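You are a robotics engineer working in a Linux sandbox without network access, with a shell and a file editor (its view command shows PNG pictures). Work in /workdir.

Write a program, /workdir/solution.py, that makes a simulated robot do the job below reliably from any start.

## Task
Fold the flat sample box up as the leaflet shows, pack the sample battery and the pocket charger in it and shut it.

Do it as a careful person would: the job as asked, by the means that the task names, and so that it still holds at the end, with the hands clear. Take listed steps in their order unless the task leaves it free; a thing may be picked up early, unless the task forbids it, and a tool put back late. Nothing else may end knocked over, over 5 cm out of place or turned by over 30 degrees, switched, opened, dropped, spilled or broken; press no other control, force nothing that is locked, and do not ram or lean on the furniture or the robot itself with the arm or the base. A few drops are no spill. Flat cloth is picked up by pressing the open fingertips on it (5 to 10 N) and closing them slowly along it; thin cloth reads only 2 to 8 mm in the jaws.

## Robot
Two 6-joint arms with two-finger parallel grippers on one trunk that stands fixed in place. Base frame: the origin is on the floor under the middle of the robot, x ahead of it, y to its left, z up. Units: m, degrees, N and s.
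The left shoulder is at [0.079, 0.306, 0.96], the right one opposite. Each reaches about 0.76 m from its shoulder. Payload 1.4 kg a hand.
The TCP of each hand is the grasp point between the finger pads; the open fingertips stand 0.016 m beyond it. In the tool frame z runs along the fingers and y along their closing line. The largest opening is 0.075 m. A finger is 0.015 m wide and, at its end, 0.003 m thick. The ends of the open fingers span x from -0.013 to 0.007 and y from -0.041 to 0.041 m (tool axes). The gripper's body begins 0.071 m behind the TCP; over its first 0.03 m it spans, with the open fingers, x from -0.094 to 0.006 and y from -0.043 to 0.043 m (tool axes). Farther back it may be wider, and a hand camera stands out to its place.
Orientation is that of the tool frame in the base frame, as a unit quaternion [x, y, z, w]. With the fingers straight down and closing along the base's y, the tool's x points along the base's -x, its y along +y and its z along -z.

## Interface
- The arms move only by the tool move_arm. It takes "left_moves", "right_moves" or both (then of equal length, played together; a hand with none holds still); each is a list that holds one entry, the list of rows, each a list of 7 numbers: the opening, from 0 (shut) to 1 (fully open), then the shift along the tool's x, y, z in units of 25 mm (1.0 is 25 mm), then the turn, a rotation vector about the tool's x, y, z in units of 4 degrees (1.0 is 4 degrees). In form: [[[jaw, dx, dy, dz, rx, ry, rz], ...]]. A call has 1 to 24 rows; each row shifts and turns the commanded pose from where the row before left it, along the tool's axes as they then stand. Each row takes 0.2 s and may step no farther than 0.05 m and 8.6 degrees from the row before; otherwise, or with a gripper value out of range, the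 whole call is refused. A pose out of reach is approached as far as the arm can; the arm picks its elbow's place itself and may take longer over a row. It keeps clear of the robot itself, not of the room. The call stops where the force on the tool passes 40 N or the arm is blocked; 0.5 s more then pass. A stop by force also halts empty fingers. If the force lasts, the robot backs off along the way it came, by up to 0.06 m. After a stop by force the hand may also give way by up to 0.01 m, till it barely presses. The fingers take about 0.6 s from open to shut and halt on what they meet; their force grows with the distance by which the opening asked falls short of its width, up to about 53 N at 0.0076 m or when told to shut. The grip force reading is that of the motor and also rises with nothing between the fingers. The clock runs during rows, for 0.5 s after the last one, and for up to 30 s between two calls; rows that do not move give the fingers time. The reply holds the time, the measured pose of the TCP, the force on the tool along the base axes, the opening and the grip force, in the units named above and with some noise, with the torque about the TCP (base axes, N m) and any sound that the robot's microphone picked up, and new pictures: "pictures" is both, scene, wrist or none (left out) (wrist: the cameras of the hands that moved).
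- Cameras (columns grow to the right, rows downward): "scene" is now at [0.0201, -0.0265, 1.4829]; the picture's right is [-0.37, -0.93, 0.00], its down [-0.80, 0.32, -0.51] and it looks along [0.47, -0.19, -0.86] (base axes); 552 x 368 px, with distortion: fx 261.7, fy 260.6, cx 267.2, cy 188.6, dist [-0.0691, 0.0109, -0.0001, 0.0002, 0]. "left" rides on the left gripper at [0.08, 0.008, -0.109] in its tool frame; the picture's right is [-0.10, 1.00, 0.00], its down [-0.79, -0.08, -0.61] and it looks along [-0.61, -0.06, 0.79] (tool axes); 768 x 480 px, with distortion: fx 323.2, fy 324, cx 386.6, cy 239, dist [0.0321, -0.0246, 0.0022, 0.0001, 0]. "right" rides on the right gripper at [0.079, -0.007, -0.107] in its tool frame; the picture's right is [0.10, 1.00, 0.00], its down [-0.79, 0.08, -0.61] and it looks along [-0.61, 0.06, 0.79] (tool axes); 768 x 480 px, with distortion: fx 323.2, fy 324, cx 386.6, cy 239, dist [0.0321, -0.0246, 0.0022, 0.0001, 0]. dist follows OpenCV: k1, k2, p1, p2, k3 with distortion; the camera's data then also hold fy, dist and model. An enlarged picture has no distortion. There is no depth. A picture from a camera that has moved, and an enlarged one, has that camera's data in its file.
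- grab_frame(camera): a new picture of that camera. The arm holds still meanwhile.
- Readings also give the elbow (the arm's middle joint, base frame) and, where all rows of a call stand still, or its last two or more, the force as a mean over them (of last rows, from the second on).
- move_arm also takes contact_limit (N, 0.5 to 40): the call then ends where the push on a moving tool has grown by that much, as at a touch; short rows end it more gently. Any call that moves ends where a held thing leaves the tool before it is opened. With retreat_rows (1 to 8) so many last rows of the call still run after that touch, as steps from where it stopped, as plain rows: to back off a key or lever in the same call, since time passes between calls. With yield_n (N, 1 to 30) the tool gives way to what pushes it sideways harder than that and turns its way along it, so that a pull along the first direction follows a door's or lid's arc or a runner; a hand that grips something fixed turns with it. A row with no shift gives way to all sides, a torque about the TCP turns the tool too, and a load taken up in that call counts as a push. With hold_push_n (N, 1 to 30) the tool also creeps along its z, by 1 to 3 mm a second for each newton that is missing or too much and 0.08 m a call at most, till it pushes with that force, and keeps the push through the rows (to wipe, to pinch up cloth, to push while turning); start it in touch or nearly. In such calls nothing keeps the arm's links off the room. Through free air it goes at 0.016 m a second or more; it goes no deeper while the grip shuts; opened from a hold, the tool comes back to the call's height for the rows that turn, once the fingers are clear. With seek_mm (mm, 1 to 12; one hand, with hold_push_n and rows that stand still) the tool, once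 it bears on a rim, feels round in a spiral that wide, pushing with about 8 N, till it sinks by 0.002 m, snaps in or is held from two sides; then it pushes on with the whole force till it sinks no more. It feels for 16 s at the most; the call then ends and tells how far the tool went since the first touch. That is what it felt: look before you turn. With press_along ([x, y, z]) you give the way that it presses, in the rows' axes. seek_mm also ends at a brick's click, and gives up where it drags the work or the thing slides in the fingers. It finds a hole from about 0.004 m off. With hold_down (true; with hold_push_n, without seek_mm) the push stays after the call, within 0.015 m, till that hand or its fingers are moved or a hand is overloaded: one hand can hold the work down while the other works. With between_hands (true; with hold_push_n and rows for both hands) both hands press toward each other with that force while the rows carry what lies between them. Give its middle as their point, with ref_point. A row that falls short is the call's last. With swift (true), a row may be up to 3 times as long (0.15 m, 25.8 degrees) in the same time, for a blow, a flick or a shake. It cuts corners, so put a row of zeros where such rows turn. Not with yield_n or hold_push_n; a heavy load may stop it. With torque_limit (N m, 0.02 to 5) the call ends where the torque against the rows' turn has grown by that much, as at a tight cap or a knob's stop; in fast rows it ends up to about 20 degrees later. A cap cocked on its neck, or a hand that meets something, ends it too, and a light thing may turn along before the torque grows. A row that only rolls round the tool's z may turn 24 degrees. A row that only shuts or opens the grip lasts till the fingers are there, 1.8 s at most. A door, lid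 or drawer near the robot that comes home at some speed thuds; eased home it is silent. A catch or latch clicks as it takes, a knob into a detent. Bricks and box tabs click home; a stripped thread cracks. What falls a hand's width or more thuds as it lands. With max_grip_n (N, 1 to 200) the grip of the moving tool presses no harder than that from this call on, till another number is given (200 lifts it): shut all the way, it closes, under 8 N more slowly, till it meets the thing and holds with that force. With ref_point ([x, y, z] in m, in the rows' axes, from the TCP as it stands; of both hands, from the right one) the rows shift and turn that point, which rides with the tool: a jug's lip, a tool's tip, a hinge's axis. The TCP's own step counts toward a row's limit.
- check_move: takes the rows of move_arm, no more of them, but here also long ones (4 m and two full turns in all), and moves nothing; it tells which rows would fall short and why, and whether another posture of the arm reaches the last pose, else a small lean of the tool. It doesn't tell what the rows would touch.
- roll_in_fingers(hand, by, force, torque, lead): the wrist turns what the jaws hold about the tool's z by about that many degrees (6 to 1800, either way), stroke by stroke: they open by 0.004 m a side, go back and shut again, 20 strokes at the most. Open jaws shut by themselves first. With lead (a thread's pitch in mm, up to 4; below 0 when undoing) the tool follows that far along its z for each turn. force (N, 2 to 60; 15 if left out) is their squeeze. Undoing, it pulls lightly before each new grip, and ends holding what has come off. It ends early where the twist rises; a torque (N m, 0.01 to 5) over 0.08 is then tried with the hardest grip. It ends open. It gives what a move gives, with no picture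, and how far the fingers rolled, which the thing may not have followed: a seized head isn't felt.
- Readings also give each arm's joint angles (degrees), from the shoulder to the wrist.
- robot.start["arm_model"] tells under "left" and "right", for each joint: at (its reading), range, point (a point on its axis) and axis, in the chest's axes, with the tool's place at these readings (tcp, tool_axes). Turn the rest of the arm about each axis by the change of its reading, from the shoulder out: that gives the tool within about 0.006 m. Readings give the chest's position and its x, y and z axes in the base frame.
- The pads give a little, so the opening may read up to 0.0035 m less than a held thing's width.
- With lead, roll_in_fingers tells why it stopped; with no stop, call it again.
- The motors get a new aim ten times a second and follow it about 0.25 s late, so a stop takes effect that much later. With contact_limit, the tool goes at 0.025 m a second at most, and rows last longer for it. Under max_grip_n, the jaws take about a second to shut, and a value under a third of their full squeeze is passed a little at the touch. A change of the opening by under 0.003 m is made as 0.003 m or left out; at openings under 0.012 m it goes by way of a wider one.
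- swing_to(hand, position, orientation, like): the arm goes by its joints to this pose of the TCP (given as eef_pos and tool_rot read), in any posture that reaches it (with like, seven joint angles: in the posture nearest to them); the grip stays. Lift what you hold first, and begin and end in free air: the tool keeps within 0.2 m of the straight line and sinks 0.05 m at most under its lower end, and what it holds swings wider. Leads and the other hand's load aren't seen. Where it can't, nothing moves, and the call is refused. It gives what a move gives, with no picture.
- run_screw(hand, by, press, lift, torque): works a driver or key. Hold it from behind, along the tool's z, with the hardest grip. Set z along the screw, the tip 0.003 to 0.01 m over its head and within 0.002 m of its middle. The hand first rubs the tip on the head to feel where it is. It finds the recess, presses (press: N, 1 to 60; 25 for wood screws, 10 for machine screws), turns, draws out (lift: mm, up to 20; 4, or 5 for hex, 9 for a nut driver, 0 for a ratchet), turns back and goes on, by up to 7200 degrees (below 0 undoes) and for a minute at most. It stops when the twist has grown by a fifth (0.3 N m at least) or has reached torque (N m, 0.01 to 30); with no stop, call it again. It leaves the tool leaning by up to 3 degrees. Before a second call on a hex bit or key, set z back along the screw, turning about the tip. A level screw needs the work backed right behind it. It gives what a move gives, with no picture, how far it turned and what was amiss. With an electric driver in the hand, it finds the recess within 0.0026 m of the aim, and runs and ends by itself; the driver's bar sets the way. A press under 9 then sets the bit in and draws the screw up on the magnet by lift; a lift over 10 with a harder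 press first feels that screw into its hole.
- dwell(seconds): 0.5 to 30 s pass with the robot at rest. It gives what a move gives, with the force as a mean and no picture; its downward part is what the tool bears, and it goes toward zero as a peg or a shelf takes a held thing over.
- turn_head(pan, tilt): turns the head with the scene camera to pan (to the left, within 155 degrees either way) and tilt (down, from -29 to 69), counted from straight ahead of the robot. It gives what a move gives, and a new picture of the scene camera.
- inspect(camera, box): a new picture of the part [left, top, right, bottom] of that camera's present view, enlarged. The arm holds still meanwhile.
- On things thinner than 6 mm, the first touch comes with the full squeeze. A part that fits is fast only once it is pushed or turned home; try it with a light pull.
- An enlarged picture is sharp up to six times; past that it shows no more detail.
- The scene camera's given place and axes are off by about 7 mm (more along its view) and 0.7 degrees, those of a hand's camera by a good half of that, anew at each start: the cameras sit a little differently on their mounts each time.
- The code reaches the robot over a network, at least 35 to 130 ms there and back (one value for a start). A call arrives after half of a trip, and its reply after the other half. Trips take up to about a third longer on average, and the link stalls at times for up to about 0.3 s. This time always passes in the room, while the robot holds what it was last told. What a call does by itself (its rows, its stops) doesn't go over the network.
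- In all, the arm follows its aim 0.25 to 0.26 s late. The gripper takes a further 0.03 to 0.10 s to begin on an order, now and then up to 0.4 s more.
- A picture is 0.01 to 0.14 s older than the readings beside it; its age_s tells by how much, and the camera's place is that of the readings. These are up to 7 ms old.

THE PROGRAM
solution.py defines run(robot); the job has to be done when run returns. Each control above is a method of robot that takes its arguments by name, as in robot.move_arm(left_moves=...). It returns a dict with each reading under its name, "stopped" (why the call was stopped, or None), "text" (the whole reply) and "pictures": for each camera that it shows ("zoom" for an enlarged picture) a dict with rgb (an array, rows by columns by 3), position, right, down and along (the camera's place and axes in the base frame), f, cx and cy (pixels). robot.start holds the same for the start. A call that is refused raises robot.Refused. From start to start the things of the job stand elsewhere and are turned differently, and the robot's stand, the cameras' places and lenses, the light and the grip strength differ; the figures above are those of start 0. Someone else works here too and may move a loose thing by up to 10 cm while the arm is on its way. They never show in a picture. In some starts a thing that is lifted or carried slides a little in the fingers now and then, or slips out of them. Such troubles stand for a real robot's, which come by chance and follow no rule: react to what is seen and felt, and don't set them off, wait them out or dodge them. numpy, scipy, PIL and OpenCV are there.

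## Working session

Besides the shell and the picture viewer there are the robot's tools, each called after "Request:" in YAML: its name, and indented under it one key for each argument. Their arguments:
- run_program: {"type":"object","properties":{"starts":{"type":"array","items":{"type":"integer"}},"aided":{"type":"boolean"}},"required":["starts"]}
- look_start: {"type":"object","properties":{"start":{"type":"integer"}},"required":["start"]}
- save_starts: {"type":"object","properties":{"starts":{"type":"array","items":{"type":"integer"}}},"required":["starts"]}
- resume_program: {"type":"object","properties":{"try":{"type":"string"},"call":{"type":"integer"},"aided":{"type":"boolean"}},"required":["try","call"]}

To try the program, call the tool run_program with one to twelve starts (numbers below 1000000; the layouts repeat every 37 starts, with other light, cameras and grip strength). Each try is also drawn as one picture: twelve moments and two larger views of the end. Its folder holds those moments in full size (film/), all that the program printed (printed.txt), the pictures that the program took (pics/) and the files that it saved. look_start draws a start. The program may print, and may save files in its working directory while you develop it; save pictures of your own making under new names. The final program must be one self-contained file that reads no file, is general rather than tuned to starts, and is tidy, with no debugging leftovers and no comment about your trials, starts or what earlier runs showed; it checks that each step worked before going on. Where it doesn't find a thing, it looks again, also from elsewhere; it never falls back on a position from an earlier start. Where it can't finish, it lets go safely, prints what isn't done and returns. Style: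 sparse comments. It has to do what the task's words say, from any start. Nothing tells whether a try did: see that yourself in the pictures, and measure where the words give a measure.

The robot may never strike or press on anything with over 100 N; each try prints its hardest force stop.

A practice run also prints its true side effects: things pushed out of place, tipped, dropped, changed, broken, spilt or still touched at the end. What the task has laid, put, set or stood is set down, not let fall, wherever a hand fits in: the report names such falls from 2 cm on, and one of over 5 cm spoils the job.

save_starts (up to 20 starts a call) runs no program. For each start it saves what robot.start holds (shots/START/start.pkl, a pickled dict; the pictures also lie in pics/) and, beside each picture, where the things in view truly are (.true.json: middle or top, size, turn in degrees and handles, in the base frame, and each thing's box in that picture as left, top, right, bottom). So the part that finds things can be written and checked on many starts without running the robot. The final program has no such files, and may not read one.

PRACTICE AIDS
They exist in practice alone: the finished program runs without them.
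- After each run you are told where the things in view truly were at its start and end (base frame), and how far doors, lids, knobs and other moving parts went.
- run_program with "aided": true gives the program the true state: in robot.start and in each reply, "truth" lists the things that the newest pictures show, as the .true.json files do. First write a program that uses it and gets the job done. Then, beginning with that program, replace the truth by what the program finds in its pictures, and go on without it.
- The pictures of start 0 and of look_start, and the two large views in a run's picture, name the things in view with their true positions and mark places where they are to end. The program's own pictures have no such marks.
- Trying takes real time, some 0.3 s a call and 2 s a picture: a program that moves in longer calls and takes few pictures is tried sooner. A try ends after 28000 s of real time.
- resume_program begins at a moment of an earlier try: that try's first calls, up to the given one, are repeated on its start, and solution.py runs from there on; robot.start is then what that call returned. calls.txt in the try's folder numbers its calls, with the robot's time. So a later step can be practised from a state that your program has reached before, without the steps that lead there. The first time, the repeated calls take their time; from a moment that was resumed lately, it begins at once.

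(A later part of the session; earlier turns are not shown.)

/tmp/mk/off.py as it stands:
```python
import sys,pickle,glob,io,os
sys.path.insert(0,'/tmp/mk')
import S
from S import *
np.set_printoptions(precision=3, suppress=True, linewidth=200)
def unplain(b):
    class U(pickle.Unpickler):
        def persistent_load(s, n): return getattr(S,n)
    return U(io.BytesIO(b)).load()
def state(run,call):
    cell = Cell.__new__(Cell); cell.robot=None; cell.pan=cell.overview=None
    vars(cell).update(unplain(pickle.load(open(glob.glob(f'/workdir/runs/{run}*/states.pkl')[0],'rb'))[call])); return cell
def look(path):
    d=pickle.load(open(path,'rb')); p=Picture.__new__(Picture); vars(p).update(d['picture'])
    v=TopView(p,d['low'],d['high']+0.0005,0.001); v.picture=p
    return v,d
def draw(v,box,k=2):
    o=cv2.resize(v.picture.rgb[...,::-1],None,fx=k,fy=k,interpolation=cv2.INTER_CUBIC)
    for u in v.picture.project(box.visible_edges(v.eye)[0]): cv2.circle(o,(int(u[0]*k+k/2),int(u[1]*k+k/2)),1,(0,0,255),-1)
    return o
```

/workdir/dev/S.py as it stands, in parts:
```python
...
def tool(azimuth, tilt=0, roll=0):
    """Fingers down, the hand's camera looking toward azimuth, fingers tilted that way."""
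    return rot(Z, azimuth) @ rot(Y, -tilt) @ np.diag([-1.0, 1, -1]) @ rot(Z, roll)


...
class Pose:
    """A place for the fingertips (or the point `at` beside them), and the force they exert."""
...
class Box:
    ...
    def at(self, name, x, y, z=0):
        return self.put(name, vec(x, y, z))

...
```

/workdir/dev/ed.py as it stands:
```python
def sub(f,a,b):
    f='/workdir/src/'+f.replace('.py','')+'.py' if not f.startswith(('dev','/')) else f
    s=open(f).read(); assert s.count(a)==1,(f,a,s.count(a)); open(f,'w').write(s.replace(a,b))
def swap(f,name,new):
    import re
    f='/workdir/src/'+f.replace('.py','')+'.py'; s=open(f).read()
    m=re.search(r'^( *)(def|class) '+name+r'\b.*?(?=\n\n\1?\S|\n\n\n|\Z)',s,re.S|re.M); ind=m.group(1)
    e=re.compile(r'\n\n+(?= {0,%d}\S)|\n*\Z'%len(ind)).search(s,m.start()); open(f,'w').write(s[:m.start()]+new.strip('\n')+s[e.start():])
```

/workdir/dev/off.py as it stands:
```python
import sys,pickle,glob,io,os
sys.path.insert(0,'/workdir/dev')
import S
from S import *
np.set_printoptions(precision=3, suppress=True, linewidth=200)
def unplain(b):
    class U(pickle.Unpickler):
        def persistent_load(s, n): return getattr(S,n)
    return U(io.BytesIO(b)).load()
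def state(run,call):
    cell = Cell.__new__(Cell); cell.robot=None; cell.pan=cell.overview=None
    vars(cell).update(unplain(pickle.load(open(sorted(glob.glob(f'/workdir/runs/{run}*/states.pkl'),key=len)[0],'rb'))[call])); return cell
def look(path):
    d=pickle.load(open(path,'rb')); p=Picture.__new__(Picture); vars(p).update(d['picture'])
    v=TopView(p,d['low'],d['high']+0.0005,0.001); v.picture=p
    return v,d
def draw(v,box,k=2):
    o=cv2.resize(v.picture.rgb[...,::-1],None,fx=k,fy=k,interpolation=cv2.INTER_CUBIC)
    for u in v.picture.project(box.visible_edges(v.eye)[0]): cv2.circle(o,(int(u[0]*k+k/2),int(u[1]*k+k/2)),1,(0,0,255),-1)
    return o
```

```bash
cd /workdir && cat src/f_folds.py
```

```text
class Hold:
    """A hand that keeps the box in place, by pressing on its floor or by gripping a side."""

    def __init__(self, cell, arm, panel, point, R, box=None):
        self.cell, self.arm, self.panel, box = cell, arm, panel, box or cell.box
        self.pose = Pose(box.at('floor', *point), box.B @ R, 0)
        self.wide = 0 if panel == 'floor' else 0.5 if box[panel] > 73 else 0.85

    def make_room(self, work, shapes):
        """Varies the pose to keep clear of the other hand's work and of the box in these shapes."""
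        if isinstance(self.cell, Rehearsal):
            return
        arm, other, B, start = self.arm, self.cell.other(self.arm), self.cell.box.B, self.pose
        bodies = [other.body(q, jaw, command) for q, command, jaw in self.cell.legs(other, work)]
        bodies = [np.concatenate(balls) for balls in zip(*bodies)]
        names = [name for name in PANELS if name not in ('floor', self.panel)]
        obstacles = np.concatenate([box.cloud(names) for box in shapes] + [self.cell.table.wall])
        seed = arm.solve(start.tip, start.R)[0]

        def varied(x):
            shift, turn = B[:, :2] @ x[:2] / 100, expm(B @ x[2:] / 8)
            return Pose(start.tip + shift, turn @ start.R, 0, -10 * Z)

        def score(x):
            pose = varied(x)
            q, miss = arm.solve(pose.tip, pose.R, seed)
            command = arm.loaded(q, pose)
            space = room(arm.body(q, 0, command), bodies, obstacles)
            return min(space, 0.015, arm.slack(q, command)) - miss - 0.0004 * x @ x

        freedom = np.eye(5) if self.panel == 'floor' else np.eye(5)[1:3]
        self.pose = varied(climb(score, np.zeros(5), freedom, 2)[0]).but()

    def hover(self):
        if self.panel == 'floor':
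            return self.pose.but(0.03 * Z)
        return self.pose.but(0.035 * (Z - 0.5 * self.pose.R[:, 2]), self.wide)

    def pressed(self, press, pull=ZERO):
        return self.pose.but(force=pull - press * Z)

    def land(self, press):
        pose = self.pose
        if self.panel == 'floor':
            way = [pose.but(0.02 * Z), pose.but(0.01 * Z), pose, pose]
        else:
            way = [pose.but(jaw=self.wide), pose.but(jaw=0.2), pose.but(jaw=0.2), pose, pose, pose]
        self.cell.go({self.arm: way + [self.pressed(press / 3), self.pressed(press)]})

    def leave(self):
        opened = self.pose.but(jaw=self.wide)
        self.cell.go({self.arm: [self.pose, self.pose, opened, opened, self.hover()]})


def side_hold(cell, sx, box=None):
    return Hold(cell, cell.right, part('side', sx), (0.0865 * sx, -0.021, 0.04), tool(90, 43), box)


def floor_hold(cell, x, y, R):
    return Hold(cell, cell.left, 'floor', (x, y, CARD), R)


class Lever:
    """The pad of an open hand's outer finger, which wedges up the free edge of a flat panel."""

    def __init__(self, box, outward, azimuth, rim):
        self.u, self.B, self.azimuth, self.rim = box.B @ outward, box.B, azimuth, rim
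        self.along = box.B @ rot(Z, azimuth) @ X

    def pad(self, point, force=ZERO, corner=-1, rock=-2, yaw=9, ramp=6, jaw=1):
        u = self.u
        lean = rot(cross(u, Z), -ramp) @ rot(cross(u, self.along), yaw)
        R = lean @ self.B @ tool(self.azimuth, rock)
        at = vec(0.0075 * corner, jaw * OPENING / 2 * np.sign(u @ R[:, 1]), 0)
        return Pose(point, R, jaw, force, at)

    def under(self, angle, depth, force=ZERO, jaw=1, rock=30):
        point = self.rim(angle) - depth * (Z + 0.15 * self.u) - 0.013 * self.along
        return self.pad(point, force, 1, rock, -6, min(12, 4 + angle / 5), jaw)

    def wedge(self, push, lift, angles):
        """One corner of the pad lifts the edge by friction, then the other rolls in under it."""
        u, rim = self.u, self.rim
        out, force = rim(0) + 0.008 * u, lift * Z - push * u
        landing = [self.pad(out + 0.03 * Z, rock=10), self.pad(out + 0.012 * Z, rock=2),
                   self.pad(out), self.pad(out, -3 * Z), self.pad(out, -3 * Z),
                   self.pad(rim(0), -3 * u - 2 * Z)]
        return landing + [self.pad(rim(0), -push * u - Z)] * 2, [
            self.pad(rim(angles[0]), force, rock=0), self.pad(rim(angles[1]), force, rock=25),
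            self.pad(rim(angles[2]), force, rock=25, yaw=-9)]

    def lift(self, hold, press, push, lift, angles, way, shapes, height):
        """Gets under the edge, which is at that height, and takes it along way: (angle, pose)."""
        cell, arm = hold.cell, hold.cell.other(hold.arm)
        landing, rolling = self.wedge(push, lift, angles)
        if height > TABLE + 0.022:
            start = min(range(90), key=lambda angle: abs(self.rim(angle)[2] - height))
            ready = self.under(start, 0.014).but(0.014 * self.u)
            landing, rolling = [ready.but(0.035 * Z), ready], []
            way = [(angle, pose) for angle, pose in way if angle > start] or way[-1:]
        way = rolling + [pose for _, pose in way]
        hold.make_room(landing + way, shapes)
        cell.approach({hold.arm: hold.hover(), arm: landing[0]})
        hold.land(press)
        pulls = [hold.pressed(press, self.u * (-0.6 * pose.force @ self.u))
                 for pose in landing + way]
        for pose, pull in zip(landing[1:], pulls[1:]):  # one by one, so that each comes to rest
            cell.go({arm: [pose], hold.arm: [pull]})
        cell.go({arm: way, hold.arm: pulls[len(landing):]}, **GENTLY)


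def side_holder(cell, sx):
    if sx > 0:
        return floor_hold(cell, -0.056, -0.002, tool(-48, 30, 45))
    return floor_hold(cell, 0.002, 0.032, tool(-115, 27, -82))


def lift_side(cell, sx):
    box, arm, side, hold = cell.box, cell.right, part('side', sx), side_holder(cell, sx)
    lever = Lever(box, X * sx, 90, lambda a: box.bent(side, a).at(side, 0.1445 * sx, -0.025, -CARD))

    def push(angle, share=1):
        (s, c), u = sincos(angle), lever.u
        if angle < 50:
            force = -6 * u + max(-1, 3.5 - angle / 12) * Z
        else:
            force = 3.2 * (c * Z * 0.5 - s * u)
        return lever.under(angle, min(0.009, 0.005 + angle / 12e3), force * share,
                           1 if angle < 70 else 0.4, min(35, 22 + angle / 4))

    way = [(angle, push(angle)) for angle in (25, 42, 58, 74, 88, 100, 110, 116)]
    lever.lift(hold, 15, 7, 3, (5, 10, 12), way, [box.bent(side, 116)], lever.rim(box[side])[2])
    cell.wait(3)
    free = push(72, 0)
    cell.go({arm: [push(104, 0), push(88, 0), free, free.but(0.05 * Z)],
             hold.arm: [hold.pressed(12)]})
    hold.leave()


def set_side(cell, sx):
    """Bends a side far past upright, so that it stands nearly upright by itself."""
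    box, arm, side, hold = cell.box, cell.right, part('side', sx), side_holder(cell, sx)
    u = box.B[:, 0] * sx

    def push(angle, force=0):
        bent = box.bent(side, angle)
        outward, _, normal = bent.axes(side)
        R = rot(cross(u, Z), -np.interp(angle, (90, 130), (15, 5))) @ box.B @ tool(90, 35)
        return Pose(bent.at(side, 0.1265 * sx, -0.03, -CARD), R, 0,
                    force * (normal - 0.2 * sx * outward * (angle > 100)),
                    vec(0.0075, -0.003 * np.sign(u @ R[:, 1]), 0))

    ready = push(60).but(u * max(0.008, 0.058 * sincos(box[side])[1] - 0.01))
    way = list(map(push, (70, 90, 105, 120, 130, 140, 148, 152), (3, 3, 3, 4, 5, 6, 6, 6)))
    hold.make_room([ready] + way, [box.bent(side, 138)])
    cell.approach({hold.arm: hold.hover(), arm: ready.but(0.04 * Z)})
    hold.land(12)
    cell.go({arm: [ready] + way, hold.arm: [hold.pressed(12, 2 * u)]}, step=0.012)
    cell.wait(12)
    free = push(70)
    cell.go({arm: [push(angle) for angle in range(140, 65, -15)] + [free, free.but(0.05 * Z)],
             hold.arm: [hold.pressed(12)]}, step=0.015)
    hold.leave()
    cell.box = box.bent(side, 81)


def crease(hold, take, away, bend, ease, shapes):
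    """Grips a panel by its faces, bends it well past its goal, lets it set, and eases it back."""
    cell, arm = hold.cell, hold.cell.other(hold.arm)
    leave = ease[-1].but(-0.045 * ease[-1].R[:, 2])
    hold.make_room([take.but(away), take] + bend + [leave], shapes)
    cell.approach({hold.arm: hold.hover(), arm: take.but(away)})
    hold.land(9)
    cell.go({arm: [take] + [bend[0].but(jaw=0.25)] * 2 + [bend[0]] * 4})
    cell.feel_card(arm)
    cell.go({arm: bend}, step=0.015)
    cell.wait(10)
    cell.go({arm: ease + ease[-1:] + [leave]})
    hold.leave()


def eased(grip, goal):
    steps = ((goal, 0.1), (135, 0.1), (120, 0.2), (105, 0.2), (92, 0.3), (90, 0.4))
    return [grip(angle).but(jaw=jaw) for angle, jaw in steps]


def fold_ear(cell, end, sx):
    box, side, ear = cell.box, part('side', sx), part('front ear' if end < 0 else 'back ear', sx)
    if end > 0:
        hold, upright, lean = side_hold(cell, -sx), 90, 4 if sx > 0 else -14
    elif sx > 0:
        hold, upright, lean = floor_hold(cell, -0.016, 0.049, tool(-74, 42, 21)), 87, 0
    else:
        hold, upright, lean = floor_hold(cell, 0.012, 0.05, tool(-92, 41, -58)), 87, 0

    def grip(angle, wall=upright):
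        point = box.bent((side, ear), wall, angle).at(ear, 0.1235 * sx, 0.108 * end)
        up, away, _ = box.bent((side, ear), upright, max(angle, first)).axes(ear) * sx
        return Pose(point, tool_axes(away * end, -up) @ rot(Y, lean), PINCH)

    first = max(box[ear], 25 if end > 0 > sx else 12)
    bend = [grip(angle) for angle in np.linspace(first, 152, 11)]
    ease = eased(grip, 152) + [grip(90, box[side]).but(jaw=0.4)]
    take = grip(box[ear], box[side]).but(jaw=0.5)
    crease(hold, take, -0.035 * take.R[:, 2], bend, ease, [box.bent(ear, 90), box.bent(ear, 150)])


def lift_front(cell):
    box, arm, hold = cell.box, cell.right, floor_hold(cell, 0, 0.025, tool(-90, 46, -65))

    def rim(angle):
        give = min(11, angle / 2)
        return box.bent(FRONT, angle, give, give).at('inner wall', 0.015, -0.1892, -CARD)

    def push(angle):
        force = sincos(angle + 15)[1] * Z - 2.5 * lever.u
        return lever.under(angle, min(0.014, 0.005 + angle / 5e3), force, 1 if angle < 45 else 0.5)

    lever = Lever(box, -Y, 0, rim)
    way = [(angle, push(angle)) for angle in (15, 25, 35, 50, 65, 78, 84)]
    lever.lift(hold, 12, 4.5, 1.5, (2, 4, 5), way, [box.bent(FRONT, 90, 10, 10)],
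               box.at('inner wall', 0, -0.1892)[2])
    cell.wait(5)
    ease = [lever.under(angle, 0.012, jaw=0.5) for angle in (75, 60, 45, 35)]
    cell.go({arm: ease + [ease[-1].but(0.06 * Z)], hold.arm: [hold.pressed(12)]}, step=0.015)
    hold.leave()


def roll_front(cell):
    """Rolls the inner wall in over the ears, and presses its tabs home."""
    box, arm = cell.box, cell.right
    hold = Hold(cell, cell.left, 'far side', (0.086, 0.03, 0.034), tool(-90, 36))
    front, rolled = box['front wall'], box['wall top'] + box['inner wall']
    beside = min(-0.109, -0.094 - 0.058 * sincos(max(box['near side'], 55))[1])

    def push(wall, roll, force=0, inward=0, span=None, lean=0):
        """One finger on the inner wall; the other a span away, or else beside the near side."""
        roll = max(roll, rolled)
        top, reach = min(90, 0.78 * roll), np.interp(roll, (108, 150), (0.032, 0.04))
        bent = box.bent(FRONT, wall, top, roll - top)
        point = bent.at('inner wall', beside + 0.063, -0.1316 - reach, -0.003)
        if span is None:
            here = box.local(point)
            outside = vec(beside, here[1] - 0.005, max(0.045, here[2] - 0.04))
            span = here - outside - inward * (vec(-0.085, -0.041, 0.045) - outside)
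        y, width = unit(span), np.linalg.norm(span)
        down = unit(y * y[2] - Z)
        force = bent.axes('inner wall')[2] * force + box.B[:, 0] * inward
        return Pose(point, box.B @ tool_axes(cross(y, down), down) @ rot(Y, -lean),
                    min(1, width / OPENING), force, vec(0.005 * y[0], width / 2, 0))

    def pinch(jaw=0, rock=0, press=0, height=0.02):
        R = box.B @ rot(X, rock) @ tool(0, 15)
        return Pose(box.at('floor', -0.046, -0.062, height), R, jaw, -press * Z)

    ready = push(front - 5, 0)
    lead = [ready.but(-0.03 * box.bent(FRONT[0], front - 5).axes('inner wall')[2]), ready,
            push(max(front, 65), 10, 1.5)]
    capture = [push(90, *stage) for stage in ((15, 3), (26, 4), (37, 4.3), (48, 4.5), (58, 4.5))]
    # The hand's other finger brings the near side upright before the wall wraps its ear.
    capture += [push(90, 60, 4.5, inward) for inward in (0.5, 1, 1)]
    capture += [push(90, *stage, 1) for stage in ((70, 5), (82, 5.5), (95, 5.5), (108, 5.5))]
    swing = [push(90, 108, 5.5, 0, vec(*span) / 1e3, lean) for *span, lean in (
        (62, 16, 6, 0), (68, 28, -12, 0), (48, 56, -12, 8), (0, 75, 0, 15))]
    roll = [push(90, angle, 5, 0, width * Y, 15)
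            for angle, width in ((128, 0.075), (150, 0.068), (165, 0.045))]
    # Rocking the pinch lifts the tabs over the floor; rocking it back sinks them in their slots.
    seat = [pinch(0, 10)] * 8 + [pinch(0, -17, 8)] * 4
    leave = [pinch(0, -17)] * 3 + [pinch(0.4, -17)] * 3
    leave += [pinch(0.4, height=height) for height in (0.03, 0.08)]
    if front > 78 and front + rolled > 245:
        lead, capture, swing, roll = [pinch(0.6, height=0.08)], [], [], [pinch(0.6)]
    hold.make_room(lead + capture + swing + roll + seat[::4] + leave[-3:],
                   [box.bent(FRONT, 90, 50, 15)])
    cell.approach({hold.arm: hold.hover(), arm: lead[0]})
    hold.land(9)
    cell.go({arm: lead, hold.arm: [hold.pressed(11, -2.5 * box.B[:, 1])]}, **GENTLY)
    if capture:
        extra = cell.track({arm: capture}, 3, box.B[:, 0])[arm] * Z / 2
        cell.go({arm: [pose.but(force=pose.force + extra) for pose in swing]}, **GENTLY)
        cell.expect(arm, swing[-1])
        cell.wait(5)
    cell.go({arm: roll + [pinch()] * 8, hold.arm: [hold.pressed(9)]}, **GENTLY)
    cell.feel_card(arm)
    cell.expect(arm, pinch())
    cell.go({arm: seat}, **GENTLY)
    cell.wait(10)
    cell.go({arm: leave}, **GENTLY)
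    hold.leave()


def lift_lid(cell):
    """Raises the flap's edge far enough for a finger to pass under it."""
    box, arm, hold = cell.box, cell.left, side_hold(cell, -1)

    def rim(angle):
        give = min(0.6 * angle, 22)
        return box.bent(BACK, angle, give, give / 3).at('flap', 0.015, 0.2978, -CARD)

    def push(angle):
        force = sincos(angle + 15)[1] * Z - 2 * lever.u
        return lever.under(angle, min(0.014, 0.005 + angle / 3e3), force)

    lever = Lever(box, Y, 0, rim)
    way = [(angle, push(angle)) for angle in (11, 19, 27, 34)]
    lever.lift(hold, 10, 4.5, 1.5, (1.5, 3.1, 3.8), way, [box], box.at('flap', 0, 0.2978)[2])
    cell.wait(8)
    ease = [lever.under(angle, 0.012).but(0.01 * lever.u) for angle in (27, 19, 8)]
    ease.append(ease[-1].but(0.02 * lever.u + 0.05 * Z))
    cell.go({arm: ease, hold.arm: [hold.pressed(10)]}, step=0.015)
    hold.leave()


def flap_grip(box, rock, pitch=0):
    point = box.at('flap', 0, 0.272)
    point[2] = max(point[2], TABLE + 0.022)
    angle = max(box['flap'], pitch - box['back wall'] - box['lid'])
    across, outward, _ = box.bent('flap', angle).axes('flap')
    return Pose(point, tool_axes(-across, -outward) @ rot(Y, -rock), PINCH)


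def fold_back(cell):
    box = cell.box

    def grip(back, lid):
        return flap_grip(box.bent(BACK, back, lid, 0), 20, 30)

    take = flap_grip(box, 20, 30).but(jaw=0.55)
    way = [grip(back, lid) for back, lid in ((20, 14), (35, 10), (50, 8), (65, 6), (80, 5), (91, 4))
           if back > box['back wall']]
    bend = [take.but(jaw=PINCH)] + [pose.but(force=-1.5 * pose.R[:, 2]) for pose in way]
    ease = [grip(back, 5) for back in (78, 66, 54)] + [grip(50, 5).but(jaw=0.5)]
    crease(side_hold(cell, -1), take, 0.04 * box.axes('flap')[1], bend, ease, [box])


def fold_wing(cell, sx):
    box, wing = cell.box, part('wing', sx)
    first, goal, lean = max(box[wing], 12 if sx > 0 else 25), 154, 9

    def grip(angle, rise=1):
        raised = box.bent('back wall', box['back wall'] + rise * max(0, 50 - box['back wall']))
        outward, along, normal = raised.bent(wing, max(angle, first)).axes(wing)
        R = rot(cross(outward * sx, -along), lean) @ tool_axes(-outward * sx, -along)
        return Pose(raised.bent(wing, angle).at(wing, 0.118 * sx, 0.208), R, PINCH)

    take = grip(box[wing], 0).but(jaw=0.6)
    bend = [grip(angle, min(1, (angle - first) / 40)) for angle in np.linspace(first, goal, 10)]
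    cell.pressed.discard(wing)
    crease(side_hold(cell, -1), take, 0.045 * box.axes(wing)[1], bend, eased(grip, goal), [box])
    cell.pressed.add(wing)
    cell.box = box.bent(wing, 89)


def fold_flap(cell):
    box = cell.box

    def grip(angle):
        back = min(box['back wall'], 134 - box['lid'] - angle)
        return flap_grip(box.bent(('back wall', 'flap'), back, angle), 30)

    take = grip(box['flap']).but(jaw=0.6)
    bend = [grip(angle) for angle in np.linspace(box['flap'], 106, 9)]
    ease = [grip(90), grip(75), grip(62), grip(62).but(jaw=0.5)]
    crease(side_hold(cell, -1), take, 0.04 * box.axes('flap')[1], bend, ease, [box])


def tuck_flap(cell):
    """The left hand swings the lid over and backs the box up; the right one tucks the flap in."""
    box, left, right = cell.box, cell.left, cell.right
    B, ahead = box.B, box.B[:, 1]
    back, lid, flap = (box[name] for name in BACK)

    def swing(back, lid, forward=0, down=0, jaw=1):
        """One finger on the lid; the other comes to lie behind the back wall."""
        point = box.bent(BACK, back, lid).at('lid', 0, 0.1744, -0.003)
        tilt = min(75, 178 - back - np.degrees(np.arcsin(sincos(lid)[0] * 0.05 / 0.078)))
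        return Pose(point, B @ rot(X, -tilt) @ tool(0, 5), jaw, -forward * ahead - down * Z,
                    -(0.0015 + jaw * OPENING / 2) * Y)

    def backstop(force=0):
        return Pose(box.at('floor', 0, 0.069, 0.036), B @ rot(X, -75) @ tool(0, 5), 1,
                    -force * ahead, vec(0, 0.039, 0))

    def steady(force=0):
        return Pose(box.at('floor', 0, -0.07, 0.04), B @ rot(X, 62) @ tool(0, 15), 0, ahead * force)

    def corner(lid, flap, force=0, down=0):
        """One finger on the lid and one on the flap."""
        bent = box.bent(BACK, 90, lid, flap)
        point = bent.at('flap', 0, 0.2805, -0.002)
        span = bent.at('lid', 0, 0.222, -0.003) - point
        width, y = np.linalg.norm(span), unit(span)
        z = unit(y * y[2] - Z)
        return Pose(point, tool_axes(cross(y, z), z) @ rot(Y, -15), width / OPENING,
                    bent.axes('flap')[2] * force - down * Z, vec(0.004, -width / 2, 0))

    def both(pairs):
        return dict(zip((left, right), map(list, zip(*pairs))))

    touch, bent = swing(back, lid, jaw=0), min(max(lid + 10, 34), 50)
    cell.approach({left: touch.but(0.065 * ahead), right: steady().but(-0.025 * ahead)})
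    cell.go(both([(touch, steady()), (swing(max(back, 50), lid + 3, 1, -0.5, 0), steady(0.5)),
                  (swing(max(back, 68), bent - 3, 1.8), steady(1)),
                  (swing(88, bent, 2.5, 0.5), steady(1.5))]), **GENTLY)
    extra = cell.track(both([(swing(90, angle, 2.5, down), steady(2))
                             for angle, down in ((46, 2.5), (54, 3.5), (54, 3.5), (54, 3.5))]))
    cell.wait(4)
    above = corner(54, flap).but(0.04 * Z)
    cell.go({left: [swing(90, 54, 0.5, 3.8 - extra[left][2])],
             right: [steady(), steady().but(-0.05 * ahead), above.but(-0.09 * ahead, 0), above,
                     corner(54, flap)]})
    cell.go(both([(backstop(0.5), corner(55, flap, 0, 1.2))]))
    cell.track(both([(backstop(0.5 + 0.8 * push[2]), corner(*push, 1)) for push in (
        (56, 82, 1.8), (58, 100, 3.2), (59, 112, 3.8), (60, 113, 3.8), (65, 113, 3.8),
        (72, 111, 3.8))]))
    cell.go(both([(backstop(0.5 + push[2]), corner(*push)) for push in (
        (73, 95, 1, 3), (73, 65, 0, 3.5), (78, 45, 0, 4), (83, 35, 0, 4))]), turn=5)
    cell.go({left: [backstop(), backstop().but(0.03 * Z + 0.05 * ahead)]})
    cell.wait(8)
    cell.go({right: [corner(83, 35), corner(83, 35).but(0.05 * Z)]})


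def press_lid(cell):
    """One finger presses on the lid; the other meets the wall's top, which stops it level."""
    level = Pose(cell.box.at('floor', 0, -0.051, 0.0595), cell.box.B @ tool(0, 15), 0.3)
    cell.approach({cell.right: level.but(0.06 * Z)})
    way = [level.but(0.012 * Z), level] + [level.but(force=-press * Z) for press in (5, 12, 12)]
    cell.go({cell.right: way}, step=0.012)
    cell.wait(8)
    cell.pressed.add('lid')
    cell.go({cell.right: [level, level.but(0.05 * Z)]}, step=0.012)
```

```bash
cd /workdir && sed -n '528,548p' runs/104_start71/calls.txt; W=420 dev/pc 104_start71 530 532 540 542 547; ls runs/104_start71/film; grep -n learn runs/104_start71/log.txt | tail -10
```

```text
528 1198.8 s move_arm
529 1200.6 s move_arm
530 1200.6 s inspect
531 1207.0 s move_arm
532 1207.0 s inspect
533 1210.1 s move_arm
534 1212.1 s move_arm
535 1213.3 s move_arm
536 1214.2 s move_arm
537 1215.0 s swing_to
538 1215.8 s swing_to
539 1219.0 s move_arm
540 1219.1 s inspect
541 1225.2 s move_arm
542 1225.3 s inspect
543 1228.4 s move_arm
544 1237.2 s dwell
545 1239.5 s move_arm
546 1242.8 s move_arm
547 1242.8 s inspect
['586_zoom.png', '588_zoom.png', '596_zoom.png', '598_zoom.png', '604_zoom.png']
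00_0s.png
01_41s.png
02_77s.png
03_137s.png
04_198s.png
05_281s.png
06_411s.png
07_582s.png
08_759s.png
09_943s.png
10_1105s.png
11_1243s.png
5:[16 14s] learn left [ 1.9  7.7 -2.2] [0.6 2.2 0.2] mount [-3.3  0.5  4.4] 1 
6:[19 16s] learn left [ 0.5  3.4 -1.9] [ 0.7 -0.5 -0.2] mount [-3.   0.6  4.6] 2 
7:[23 24s] learn right [3.5 0.9 2.9] [ 1.8 -2.9  1.8] mount [ 0.8 -3.7 -6.1] 1 
8:[26 26s] learn right [ 1.1  2.6 -1.8] [-0.1 -0.6  0.2] mount [ 0.6 -3.4 -5.8] 2 
17:[75 120s] learn left [ 0.  -2.   0.8] [-0.2 -0.1 -0.1] mount [-3.2  0.5  4.8] 3 
18:[78 124s] learn left [-1.1 -3.6  3.1] [-0.7  0.2 -0.2] mount [-3.3  0.3  5. ] 4 
19:[81 129s] learn left [ 1.4 -1.4  0.6] [-0.4 -0.5  0.2] mount [-3.3  0.3  5. ] 4 
20:[85 137s] learn right [ 0.3  0.5 -4.6] [0.1 0.1 0.5] mount [ 0.5 -3.2 -5.6] 3 
21:[88 140s] learn right [-3.4 -1.2  2.1] [0.3 0.1 0.2] mount [ 0.6 -3.2 -5.5] 4 
22:[91 143s] learn right [ 0.7 -3.1  0. ] [ 0.  -0.3 -0.3] mount [ 0.5 -3.3 -5.6] 5 
```

View /workdir/pics/s.png

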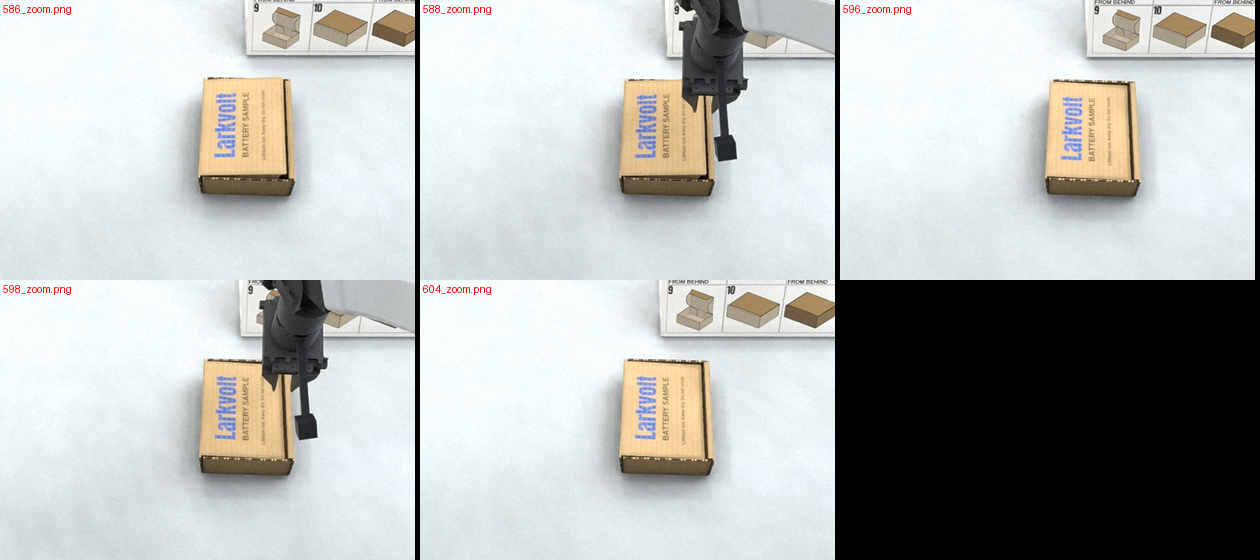

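```bash
cd /workdir && python3 - <<'E'
import sys; sys.path.insert(0,'dev')
from ed import *
sub('f_folds','''    """One finger presses on the lid; the other meets the wall's top, which stops it level."""
    level = Pose(cell.box.at('floor', 0, -0.051, 0.0595), cell.box.B @ tool(0, 15), 0.3)
''','''    """One finger presses on the lid; the other lies across the wall's top, and stops it level."""
    level = Pose(cell.box.at('floor', 0, -0.052, 0.0595), cell.box.B @ tool(60), 0.55)
''')
E
grep -h "===== shutting" runs/104_start{71,70,106,34,145}/log.txt; ./build "RESUME=('104_start71',530); Dev.trace={'press_lid'}; Dev.shots=1"
```

```text
[530 1201s] ===== shutting the lid
[540 1219s] ===== shutting the lid
[564 1307s] ===== shutting the lid
[534 1257s] ===== shutting the lid
[529 1201s] ===== shutting the lid
[543 1257s] ===== shutting the lid
```

Request:
resume_program:
  try: "104_start71"
  call: 530
  aided: true

```text
start 71: the program ran to its end; ended at 1226 s after 20 calls; force stops 0; side effects: none; picture: runs/105_start71/film.png
truly, at the start (base frame, m): flat sample box middle [0.303, -0.137, 0.741], turned 18.0 degrees; sample battery middle [0.341, 0.173, 0.748], turned 43.0 degrees; flat sample box inside top [0.303, -0.135, 0.743], turned 18.0 degrees; pocket charger middle [0.279, -0.44, 0.749], turned -172.0 degrees; flat sample box lid middle [0.245, 0.04, 0.741], turned to -0.0 degrees (shut 90.0, open 0.0); flat sample box back wall middle [0.274, -0.046, 0.741], turned to -0.0 degrees (shut 90.0, open 0.0); flat sample box right lid wing middle [0.343, 0.075, 0.741], turned to 0.0 degrees (shut 90.0, open 0.0); flat sample box right back ear middle [0.384, -0.013, 0.741], turned to 0.0 degrees (shut 90.0, open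 0.0); flat sample box lid flap middle [0.219, 0.122, 0.741], turned to -0.0 degrees (shut 90.0, open 0.0); flat sample box left lid wing middle [0.146, 0.011, 0.741], turned to 0.0 degrees (shut 90.0, open 0.0); flat sample box left back ear middle [0.165, -0.085, 0.741], turned to 0.0 degrees (shut 90.0, open 0.0); flat sample box left front ear middle [0.222, -0.261, 0.741], turned to -0.0 degrees (shut 90.0, open 0.0); flat sample box wall top middle [0.343, -0.259, 0.741], turned to -0.0 degrees (shut 90.0, open 0.0); flat sample box front wall middle [0.333, -0.228, 0.741], turned to -0.0 degrees (shut 90.0, open 0.0); flat sample box inner wall middle [0.353, -0.289, 0.741], turned to -0.0 degrees (shut 90.0, open 0.0); flat sample box right side middle [0.413, -0.101, 0.741], turned to -0.0 degrees (shut 90.0, open 0.0)
truly, at the end (base frame, m): flat sample box middle [0.412, -0.048, 0.741], turned -2.0 degrees; sample battery middle [0.38, -0.043, 0.751], turned -1.0 degrees; flat sample box inside top [0.412, -0.047, 0.743], turned -2.0 degrees; pocket charger middle [0.448, -0.041, 0.752], turned -2.0 degrees; flat sample box left front ear middle [0.352, -0.11, 0.771], turned to 89.6 degrees (shut 90.0, open 0.0); flat sample box wall top middle [0.41, -0.112, 0.8], turned to 87.5 degrees (shut 90.0, open 0.0)
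truly, parts that move: flat sample box lid turns from 90 (shut) to 0 (open) degrees: -0 at the start, -0 to 92.1 on the way, 92.1 at the end; flat sample box back wall turns from 90 (shut) to 0 (open) degrees: -0 at the start, -0.9 to 90.4 on the way, 87.8 at the end; flat sample box right lid wing turns from 90 (shut) to 0 (open) degrees: 0 at the start, 0 to 151.5 on the way, 89.2 at the end; flat sample box right back ear turns from 90 (shut) to 0 (open) degrees: 0 at the start, 0 to 148.6 on the way, 89.4 at the end; flat sample box lid flap turns from 90 (shut) to 0 (open) degrees: -0 at the start, -17 to 108.8 on the way, 86.5 at the end; flat sample box left lid wing turns from 90 (shut) to 0 (open) degrees: 0 at the start, 0 to 151.2 on the way, 89.5 at the end; flat sample box left back ear turns from 90 (shut) to 0 (open) degrees: 0 at the start, -7.4 to 150 on the way, 89.5 at the end; flat sample box left front ear turns from 90 (shut) to 0 (open) degrees: -0 at the start, -7.4 to 150.2 on the way, 89.6 at the end
[]
END box 0.412 -0.048 -2 err(2,2,-0.1) S+~90 S-~90 FE+~90 FE-=90 fr~90 top=88(est 81) in~98 BE+~91 BE-~92 bk~91 lid~90 flap~66 W+~92 W-~89 550 calls
```

```bash
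cd /workdir && cut -c1-120 runs/105_start71/log.txt; ./build "RESUME=('104_start70',564); Dev.trace={'press_lid'}; Dev.shots=1"
```

```text
[530 0s] ===== shutting the lid
[535 1207s]     press_lid 1  R[  3 -49  74]d[1 1 2]F[ 0  0 -1]w41.3 | box 0.412 -0.048 -2 err(2,2,-0.1) S+=89 S-=90 FE+=
[537 1208s]     press_lid 2  R[  3 -48  63]d[1 2 3]F[ 0  0 -1]w41.3 | box 0.412 -0.048 -2 err(2,2,-0.1) S+=89 S-=90 FE+=
[539 1209s]     press_lid 3  R[  3 -49  59]d[1 1 0]F[ 0  0 -5]w41.3 | box 0.412 -0.048 -2 err(2,2,-0.1) S+=89 S-=90 FE+=
[541 1210s]     press_lid 4  R[  3 -49  59]d[ 1  1 -1]F[  0   0 -12]w41.3 | box 0.412 -0.048 -2 err(2,2,-0.1) S+=89 S-=9
[543 1211s]     press_lid 5  R[  3 -49  59]d[ 1  1 -1]F[  0   0 -12]w41.3 | box 0.412 -0.048 -2 err(2,2,-0.1) S+=89 S-=9
[546 1221s]     press_lid 1  R[  3 -51  60]d[ 1 -1  0]F[0 0 0]w41.3 | box 0.412 -0.048 -2 err(2,2,-0.1) S+=89 S-=90 FE+=
[548 1222s]     press_lid 2  R[  0 -51 103]d[-2 -1 -7]F[0 0 3]w41.3 | box 0.412 -0.048 -2 err(2,2,-0.1) S+=89 S-=90 FE+=
[550 1226s] see box 0.412 -0.048 -2 err(2,2,-0.1) S+~90 S-~90 FE+~90 FE-=90 fr~90 top=88(est 81) in~98 BE+~91 BE-~92 bk~
[550 1226s] END 24s real {'move_arm': 9, 'turn_head': 1, 'inspect': 3, 'dwell': 8}
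```

Request:
resume_program:
  try: "104_start70"
  call: 564
  aided: true

```text
start 70: the program ran to its end; ended at 1334 s after 20 calls; force stops 0; side effects: none; picture: runs/106_start70/film.png
truly, at the start (base frame, m): flat sample box middle [0.489, -0.154, 0.741], turned 13.0 degrees; sample battery middle [0.422, 0.27, 0.748], turned -117.0 degrees; flat sample box inside top [0.488, -0.152, 0.743], turned 13.0 degrees; pocket charger middle [0.497, -0.441, 0.749], turned -161.0 degrees; flat sample box lid flap middle [0.426, 0.111, 0.741], turned to -0.0 degrees (shut 90.0, open 0.0); flat sample box left front ear middle [0.398, -0.271, 0.741], turned to -0.0 degrees (shut 90.0, open 0.0)
truly, at the end (base frame, m): flat sample box middle [0.406, -0.044, 0.741], turned -1.0 degrees; sample battery middle [0.369, -0.04, 0.751], turned -2.0 degrees; flat sample box inside top [0.406, -0.042, 0.743], turned -1.0 degrees; flat sample box wall top middle [0.405, -0.108, 0.8], turned to 80.7 degrees (shut 90.0, open 0.0); flat sample box front wall middle [0.405, -0.111, 0.771], turned to 89.6 degrees (shut 90.0, open 0.0)
truly, parts that move: flat sample box lid flap turns from 90 (shut) to 0 (open) degrees: -0 at the start, -14.1 to 114.5 on the way, 87.9 at the end; flat sample box left front ear turns from 90 (shut) to 0 (open) degrees: -0 at the start, -2.8 to 150.6 on the way, 89.6 at the end; flat sample box inner wall turns from 90 (shut) to 0 (open) degrees: -0 at the start, -0 to 100.4 on the way, 98.5 at the end; flat sample box wall top turns from 90 (shut) to 0 (open) degrees: -0 at the start, -0.1 to 97.2 on the way, 80.7 at the end; flat sample box left side turns from 90 (shut) to 0 (open) degrees: -0 at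 the start, -0 to 135.2 on the way, 89.3 at the end; flat sample box front wall turns from 90 (shut) to 0 (open) degrees: -0 at the start, -0 to 91.1 on the way, 89.6 at the end; flat sample box lid turns from 90 (shut) to 0 (open) degrees: -0 at the start, -0.1 to 91.9 on the way, 91.9 at the end; flat sample box left lid wing turns from 90 (shut) to 0 (open) degrees: 0 at the start, 0 to 149.9 on the way, 88.9 at the end
[]
END box 0.406 -0.044 -1 err(-5,-7,0.1) S+~90 S-~90 FE+~90 FE-=90 fr=90 top=81 in~98 BE+~92 BE-~93 bk~90 lid~91 flap~64 W+~91 W-~89 584 calls
```

```bash
cd /workdir && ./build && awk 'length>100' solution.py; wc -l solution.py; md5sum solution.py; rm -rf dev/src_107; cp -r src dev/src_107; cd dev; sed -n 80,200p mock.py | cut -c1-200; (OMP_NUM_THREADS=1 timeout 500 python3 mock.py 0 8 9 14 101 102 2>&1 | cut -c1-220 | tail -30)
```

```text
2099 solution.py
3b04bfe5e97767209ea055ff6ddd4c88  solution.py
    for it in W.items:
        l=W.box.local(it.top())
        if (abs(l[:2])<(.08,.06)).all(): it.place=vec(*new.at('floor',*l)[:2],it.place[2]+place[2]-W.box.place[2])
    W.box=new
@wrapf(S,'move_box')
def _(old,cell,place):
    say('move',cell.box.place,'->',place); W.moves+=1; W.goal=place; old(cell,place)
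@wrapf(S.Hold,'leave')
def _(old,s):
    if 'move_box' in who(): shift_box(W.goal+W.r.normal(0,1,3)*(.002,.002,.7))
    old(s)
@wrapf(S.Drag,'draw')
def _(old,s,cell):
    old(s,cell)
    if 'move_box' in who(): shift_box(W.goal+W.r.normal(0,1,3)*(.003,.004,1))
    else:
        p=next(iter(s.paths.values())); it=min(W.items,key=lambda i:np.linalg.norm(i.place[:2]-p[0].tip[:2])); it.place=it.place+(*(p[-1].tip-p[0].tip)[:2],W.r.normal(0,15))
@wrapf(S,'slide_item')
def _(old,cell,item,goal):
    say('slide',item.name,item.place,'->',goal); W.slides+=1
    d=min(distances(item.moved(vec(*p,item.place[2])).cloud(),cell.box.cloud()).min() for p in np.linspace(item.place[:2],goal,8))
    if d<0.008: say('!! slide crosses box',round(d*1e3))
    old(cell,item,goal)
def effect(name,f):
    @wrapf(S,name)
    def _(old,cell,**k):
        old(cell,**k)
        if not isinstance(cell,Rehearsal): say(name,k,cell.box.place); e=f(**k); W.box=W.box.bent(list(e),*e.values()); W.clicks=2*(W.box['inner wall']>90)
U=lambda a,b:W.r.uniform(a,b)
effect('lift_side',lambda sx:{part('side',sx):U(62,74)})
effect('set_side',lambda sx:{part('side',sx):U(76,82)})
effect('fold_ear',lambda end,sx:{part('front ear' if end<0 else 'back ear',sx):U(88,95)})
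effect('lift_front',lambda:dict(zip(FRONT,(U(42,55),5,2))))
effect('roll_front',lambda:dict(zip(TRAY,(90,81,98,90,90,90,90))))
effect('lift_lid',lambda:dict(zip(BACK,(U(4,7),U(6,11)))))
effect('fold_back',lambda:{'back wall':U(26,42),'lid':U(9,14)})
effect('fold_wing',lambda sx:{part('wing',sx):U(88,94)})
effect('fold_flap',lambda:{'flap':U(52,63)})
effect('tuck_flap',lambda:dict(zip(BACK,(88,84,80))))
effect('press_lid',lambda:dict(zip(BACK,(88,92,87))))
class Robot: Refused=KeyError
def one(seed):
    r=W.r=np.random.default_rng(seed); k=seed%20; W.notes=[]; W.t=W.moves=W.slides=W.clicks=0; t0=time.time()
    W.dist=[('box',int(r.integers(0,32))),('item',int(r.integers(0,2)))][int(r.random()<.4)] if os.environ.get('DIST') else None; W.dist=W.dist and list(W.dist)
    robot=Robot(); robot.start=pickle.load(open(f'/workdir/shots/{k}/start.pkl','rb')); cell=W.cell=Cell(robot)
    def place(t,name,add=0): return vec(*t[name]['centre'][:2],t[name]['yaw']+add)
    box=place(TR[k],'flat sample box'); items=[place(TR[k],n,90) if n in TR[k] else vec(.45,.4*s,20) for n,s in(('sample battery',1),('pocket charger',-1))]
    pic=Picture(robot.start['pictures']['scene'],cell.arms); m=1
    def things(b,its): return [Box(b)]+[i.moved(p) for i,p in zip(cell.items,its)]
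    table=Table(TopView(pic,*WHOLE_TABLE,0.004),things(box,items))
    low=table.wall[(table.wall[:,2]<TABLE+.01)&(table.wall[:,0]<.9)&(table.wall[:,0]>table.edge+.3)]; y0=np.median(low[:,1]) if len(low) else 0; x0=np.median(low[:,0]) if len(low) else .8
    table.wall=np.array([(x0+.45*up,y,TABLE+up,.01) for y in np.arange(y0-.2,y0+.21,.016) for up in np.arange(0,.28,.025)])
    x,y=np.meshgrid(np.arange(table.edge+.055,.85,.012),np.arange(-.6,.6,.012)); table.spots=np.c_[x.ravel(),y.ravel()]
    if seed>=20:
        foot=table.wall[table.wall[:,2]<TABLE+.01]
        for _ in range(3000):
            box=vec(r.uniform(.35,.54),r.uniform(-.21,.04),r.uniform(-37,37) if r.random()<.5 else r.uniform(120,195))
            items=[vec(r.uniform(.3,.6),r.uniform(.2,.48),r.uniform(0,180)),vec(r.uniform(.3,.72),r.uniform(-.5,-.23),r.uniform(0,180))]
            a,b,c=(t.cloud() for t in things(box,items))
            if min(distances(p,q).min() for p,q in((a,b),(a,c),(np.r_[a,b,c],foot)))>.03 and min(b[:,0].min(),c[:,0].min(),a[:,0].min()+.05)>table.edge+.01 and np.hypot(items[1][0]-.06,items[1][1]+.3)
    if abs(wrap(box[2]))>90:
        cell.left,cell.right=cell.right,cell.left; box=vec(box[0],-box[1],wrap(180-box[2])); items=[p*(1,-1,-1) for p in items]; table.wall[:,1]*=-1
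        for a in cell.arms: a.mirror()
    for a in cell.arms:
        a.qc=a.q; a.held=None; a.error=r.multivariate_normal(np.zeros(9),DOUBT)*.8; a.error[6:]=(a.error[6:]+r.normal(0,.004,3))
    W.box=cell.box=Box(box); W.items=[i.moved(p) for i,p in zip(cell.items,items)]
    cell.park(); cell.table=table
    for i in cell.items: cell.find(i)
    import contextlib
    with contextlib.redirect_stdout(sys.stdout if V else io.StringIO()):
        try: left=work(cell)
        except Exception: left=traceback.format_exc()[-700:]
    bad=[n for n in W.notes if n.startswith(('!!','dist'))]
    print(f'{seed}: box {box} edge {table.edge:.3f} foot {table.wall[:,0].min():.2f} moves {W.moves} slides {W.slides} t {W.t:.0f} h {W.h:.4f} cpu {time.time()-t0:.0f}',left and f'LEFT {left[:2] if is
    for n in list(dict.fromkeys(bad))[:6]: print('     ',n[:200])
    sys.stdout.flush()
if __name__=='__main__':
    for a in sys.argv[1:]: one(int(a))
0: box [ 0.532 -0.199 30.   ] edge 0.304 foot 0.73 moves 8 slides 2 t 970 h 8965.6069 cpu 88 ok
8: box [ 0.402  0.079 27.   ] edge 0.212 foot 0.64 moves 9 slides 1 t 990 h 18050.0384 cpu 87 ok
9: box [ 0.43  -0.001 57.   ] edge 0.268 foot 0.74 moves 9 slides 1 t 939 h 26874.1414 cpu 92 ok
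14: box [ 0.519 -0.069 21.   ] edge 0.300 foot 0.69 moves 10 slides 2 t 986 h 35973.7262 cpu 107 ok
101: box [  0.503  -0.04  -34.72 ] edge 0.312 foot 0.77 moves 10 slides 2 t 1006 h 45448.0286 cpu 75 ok
```

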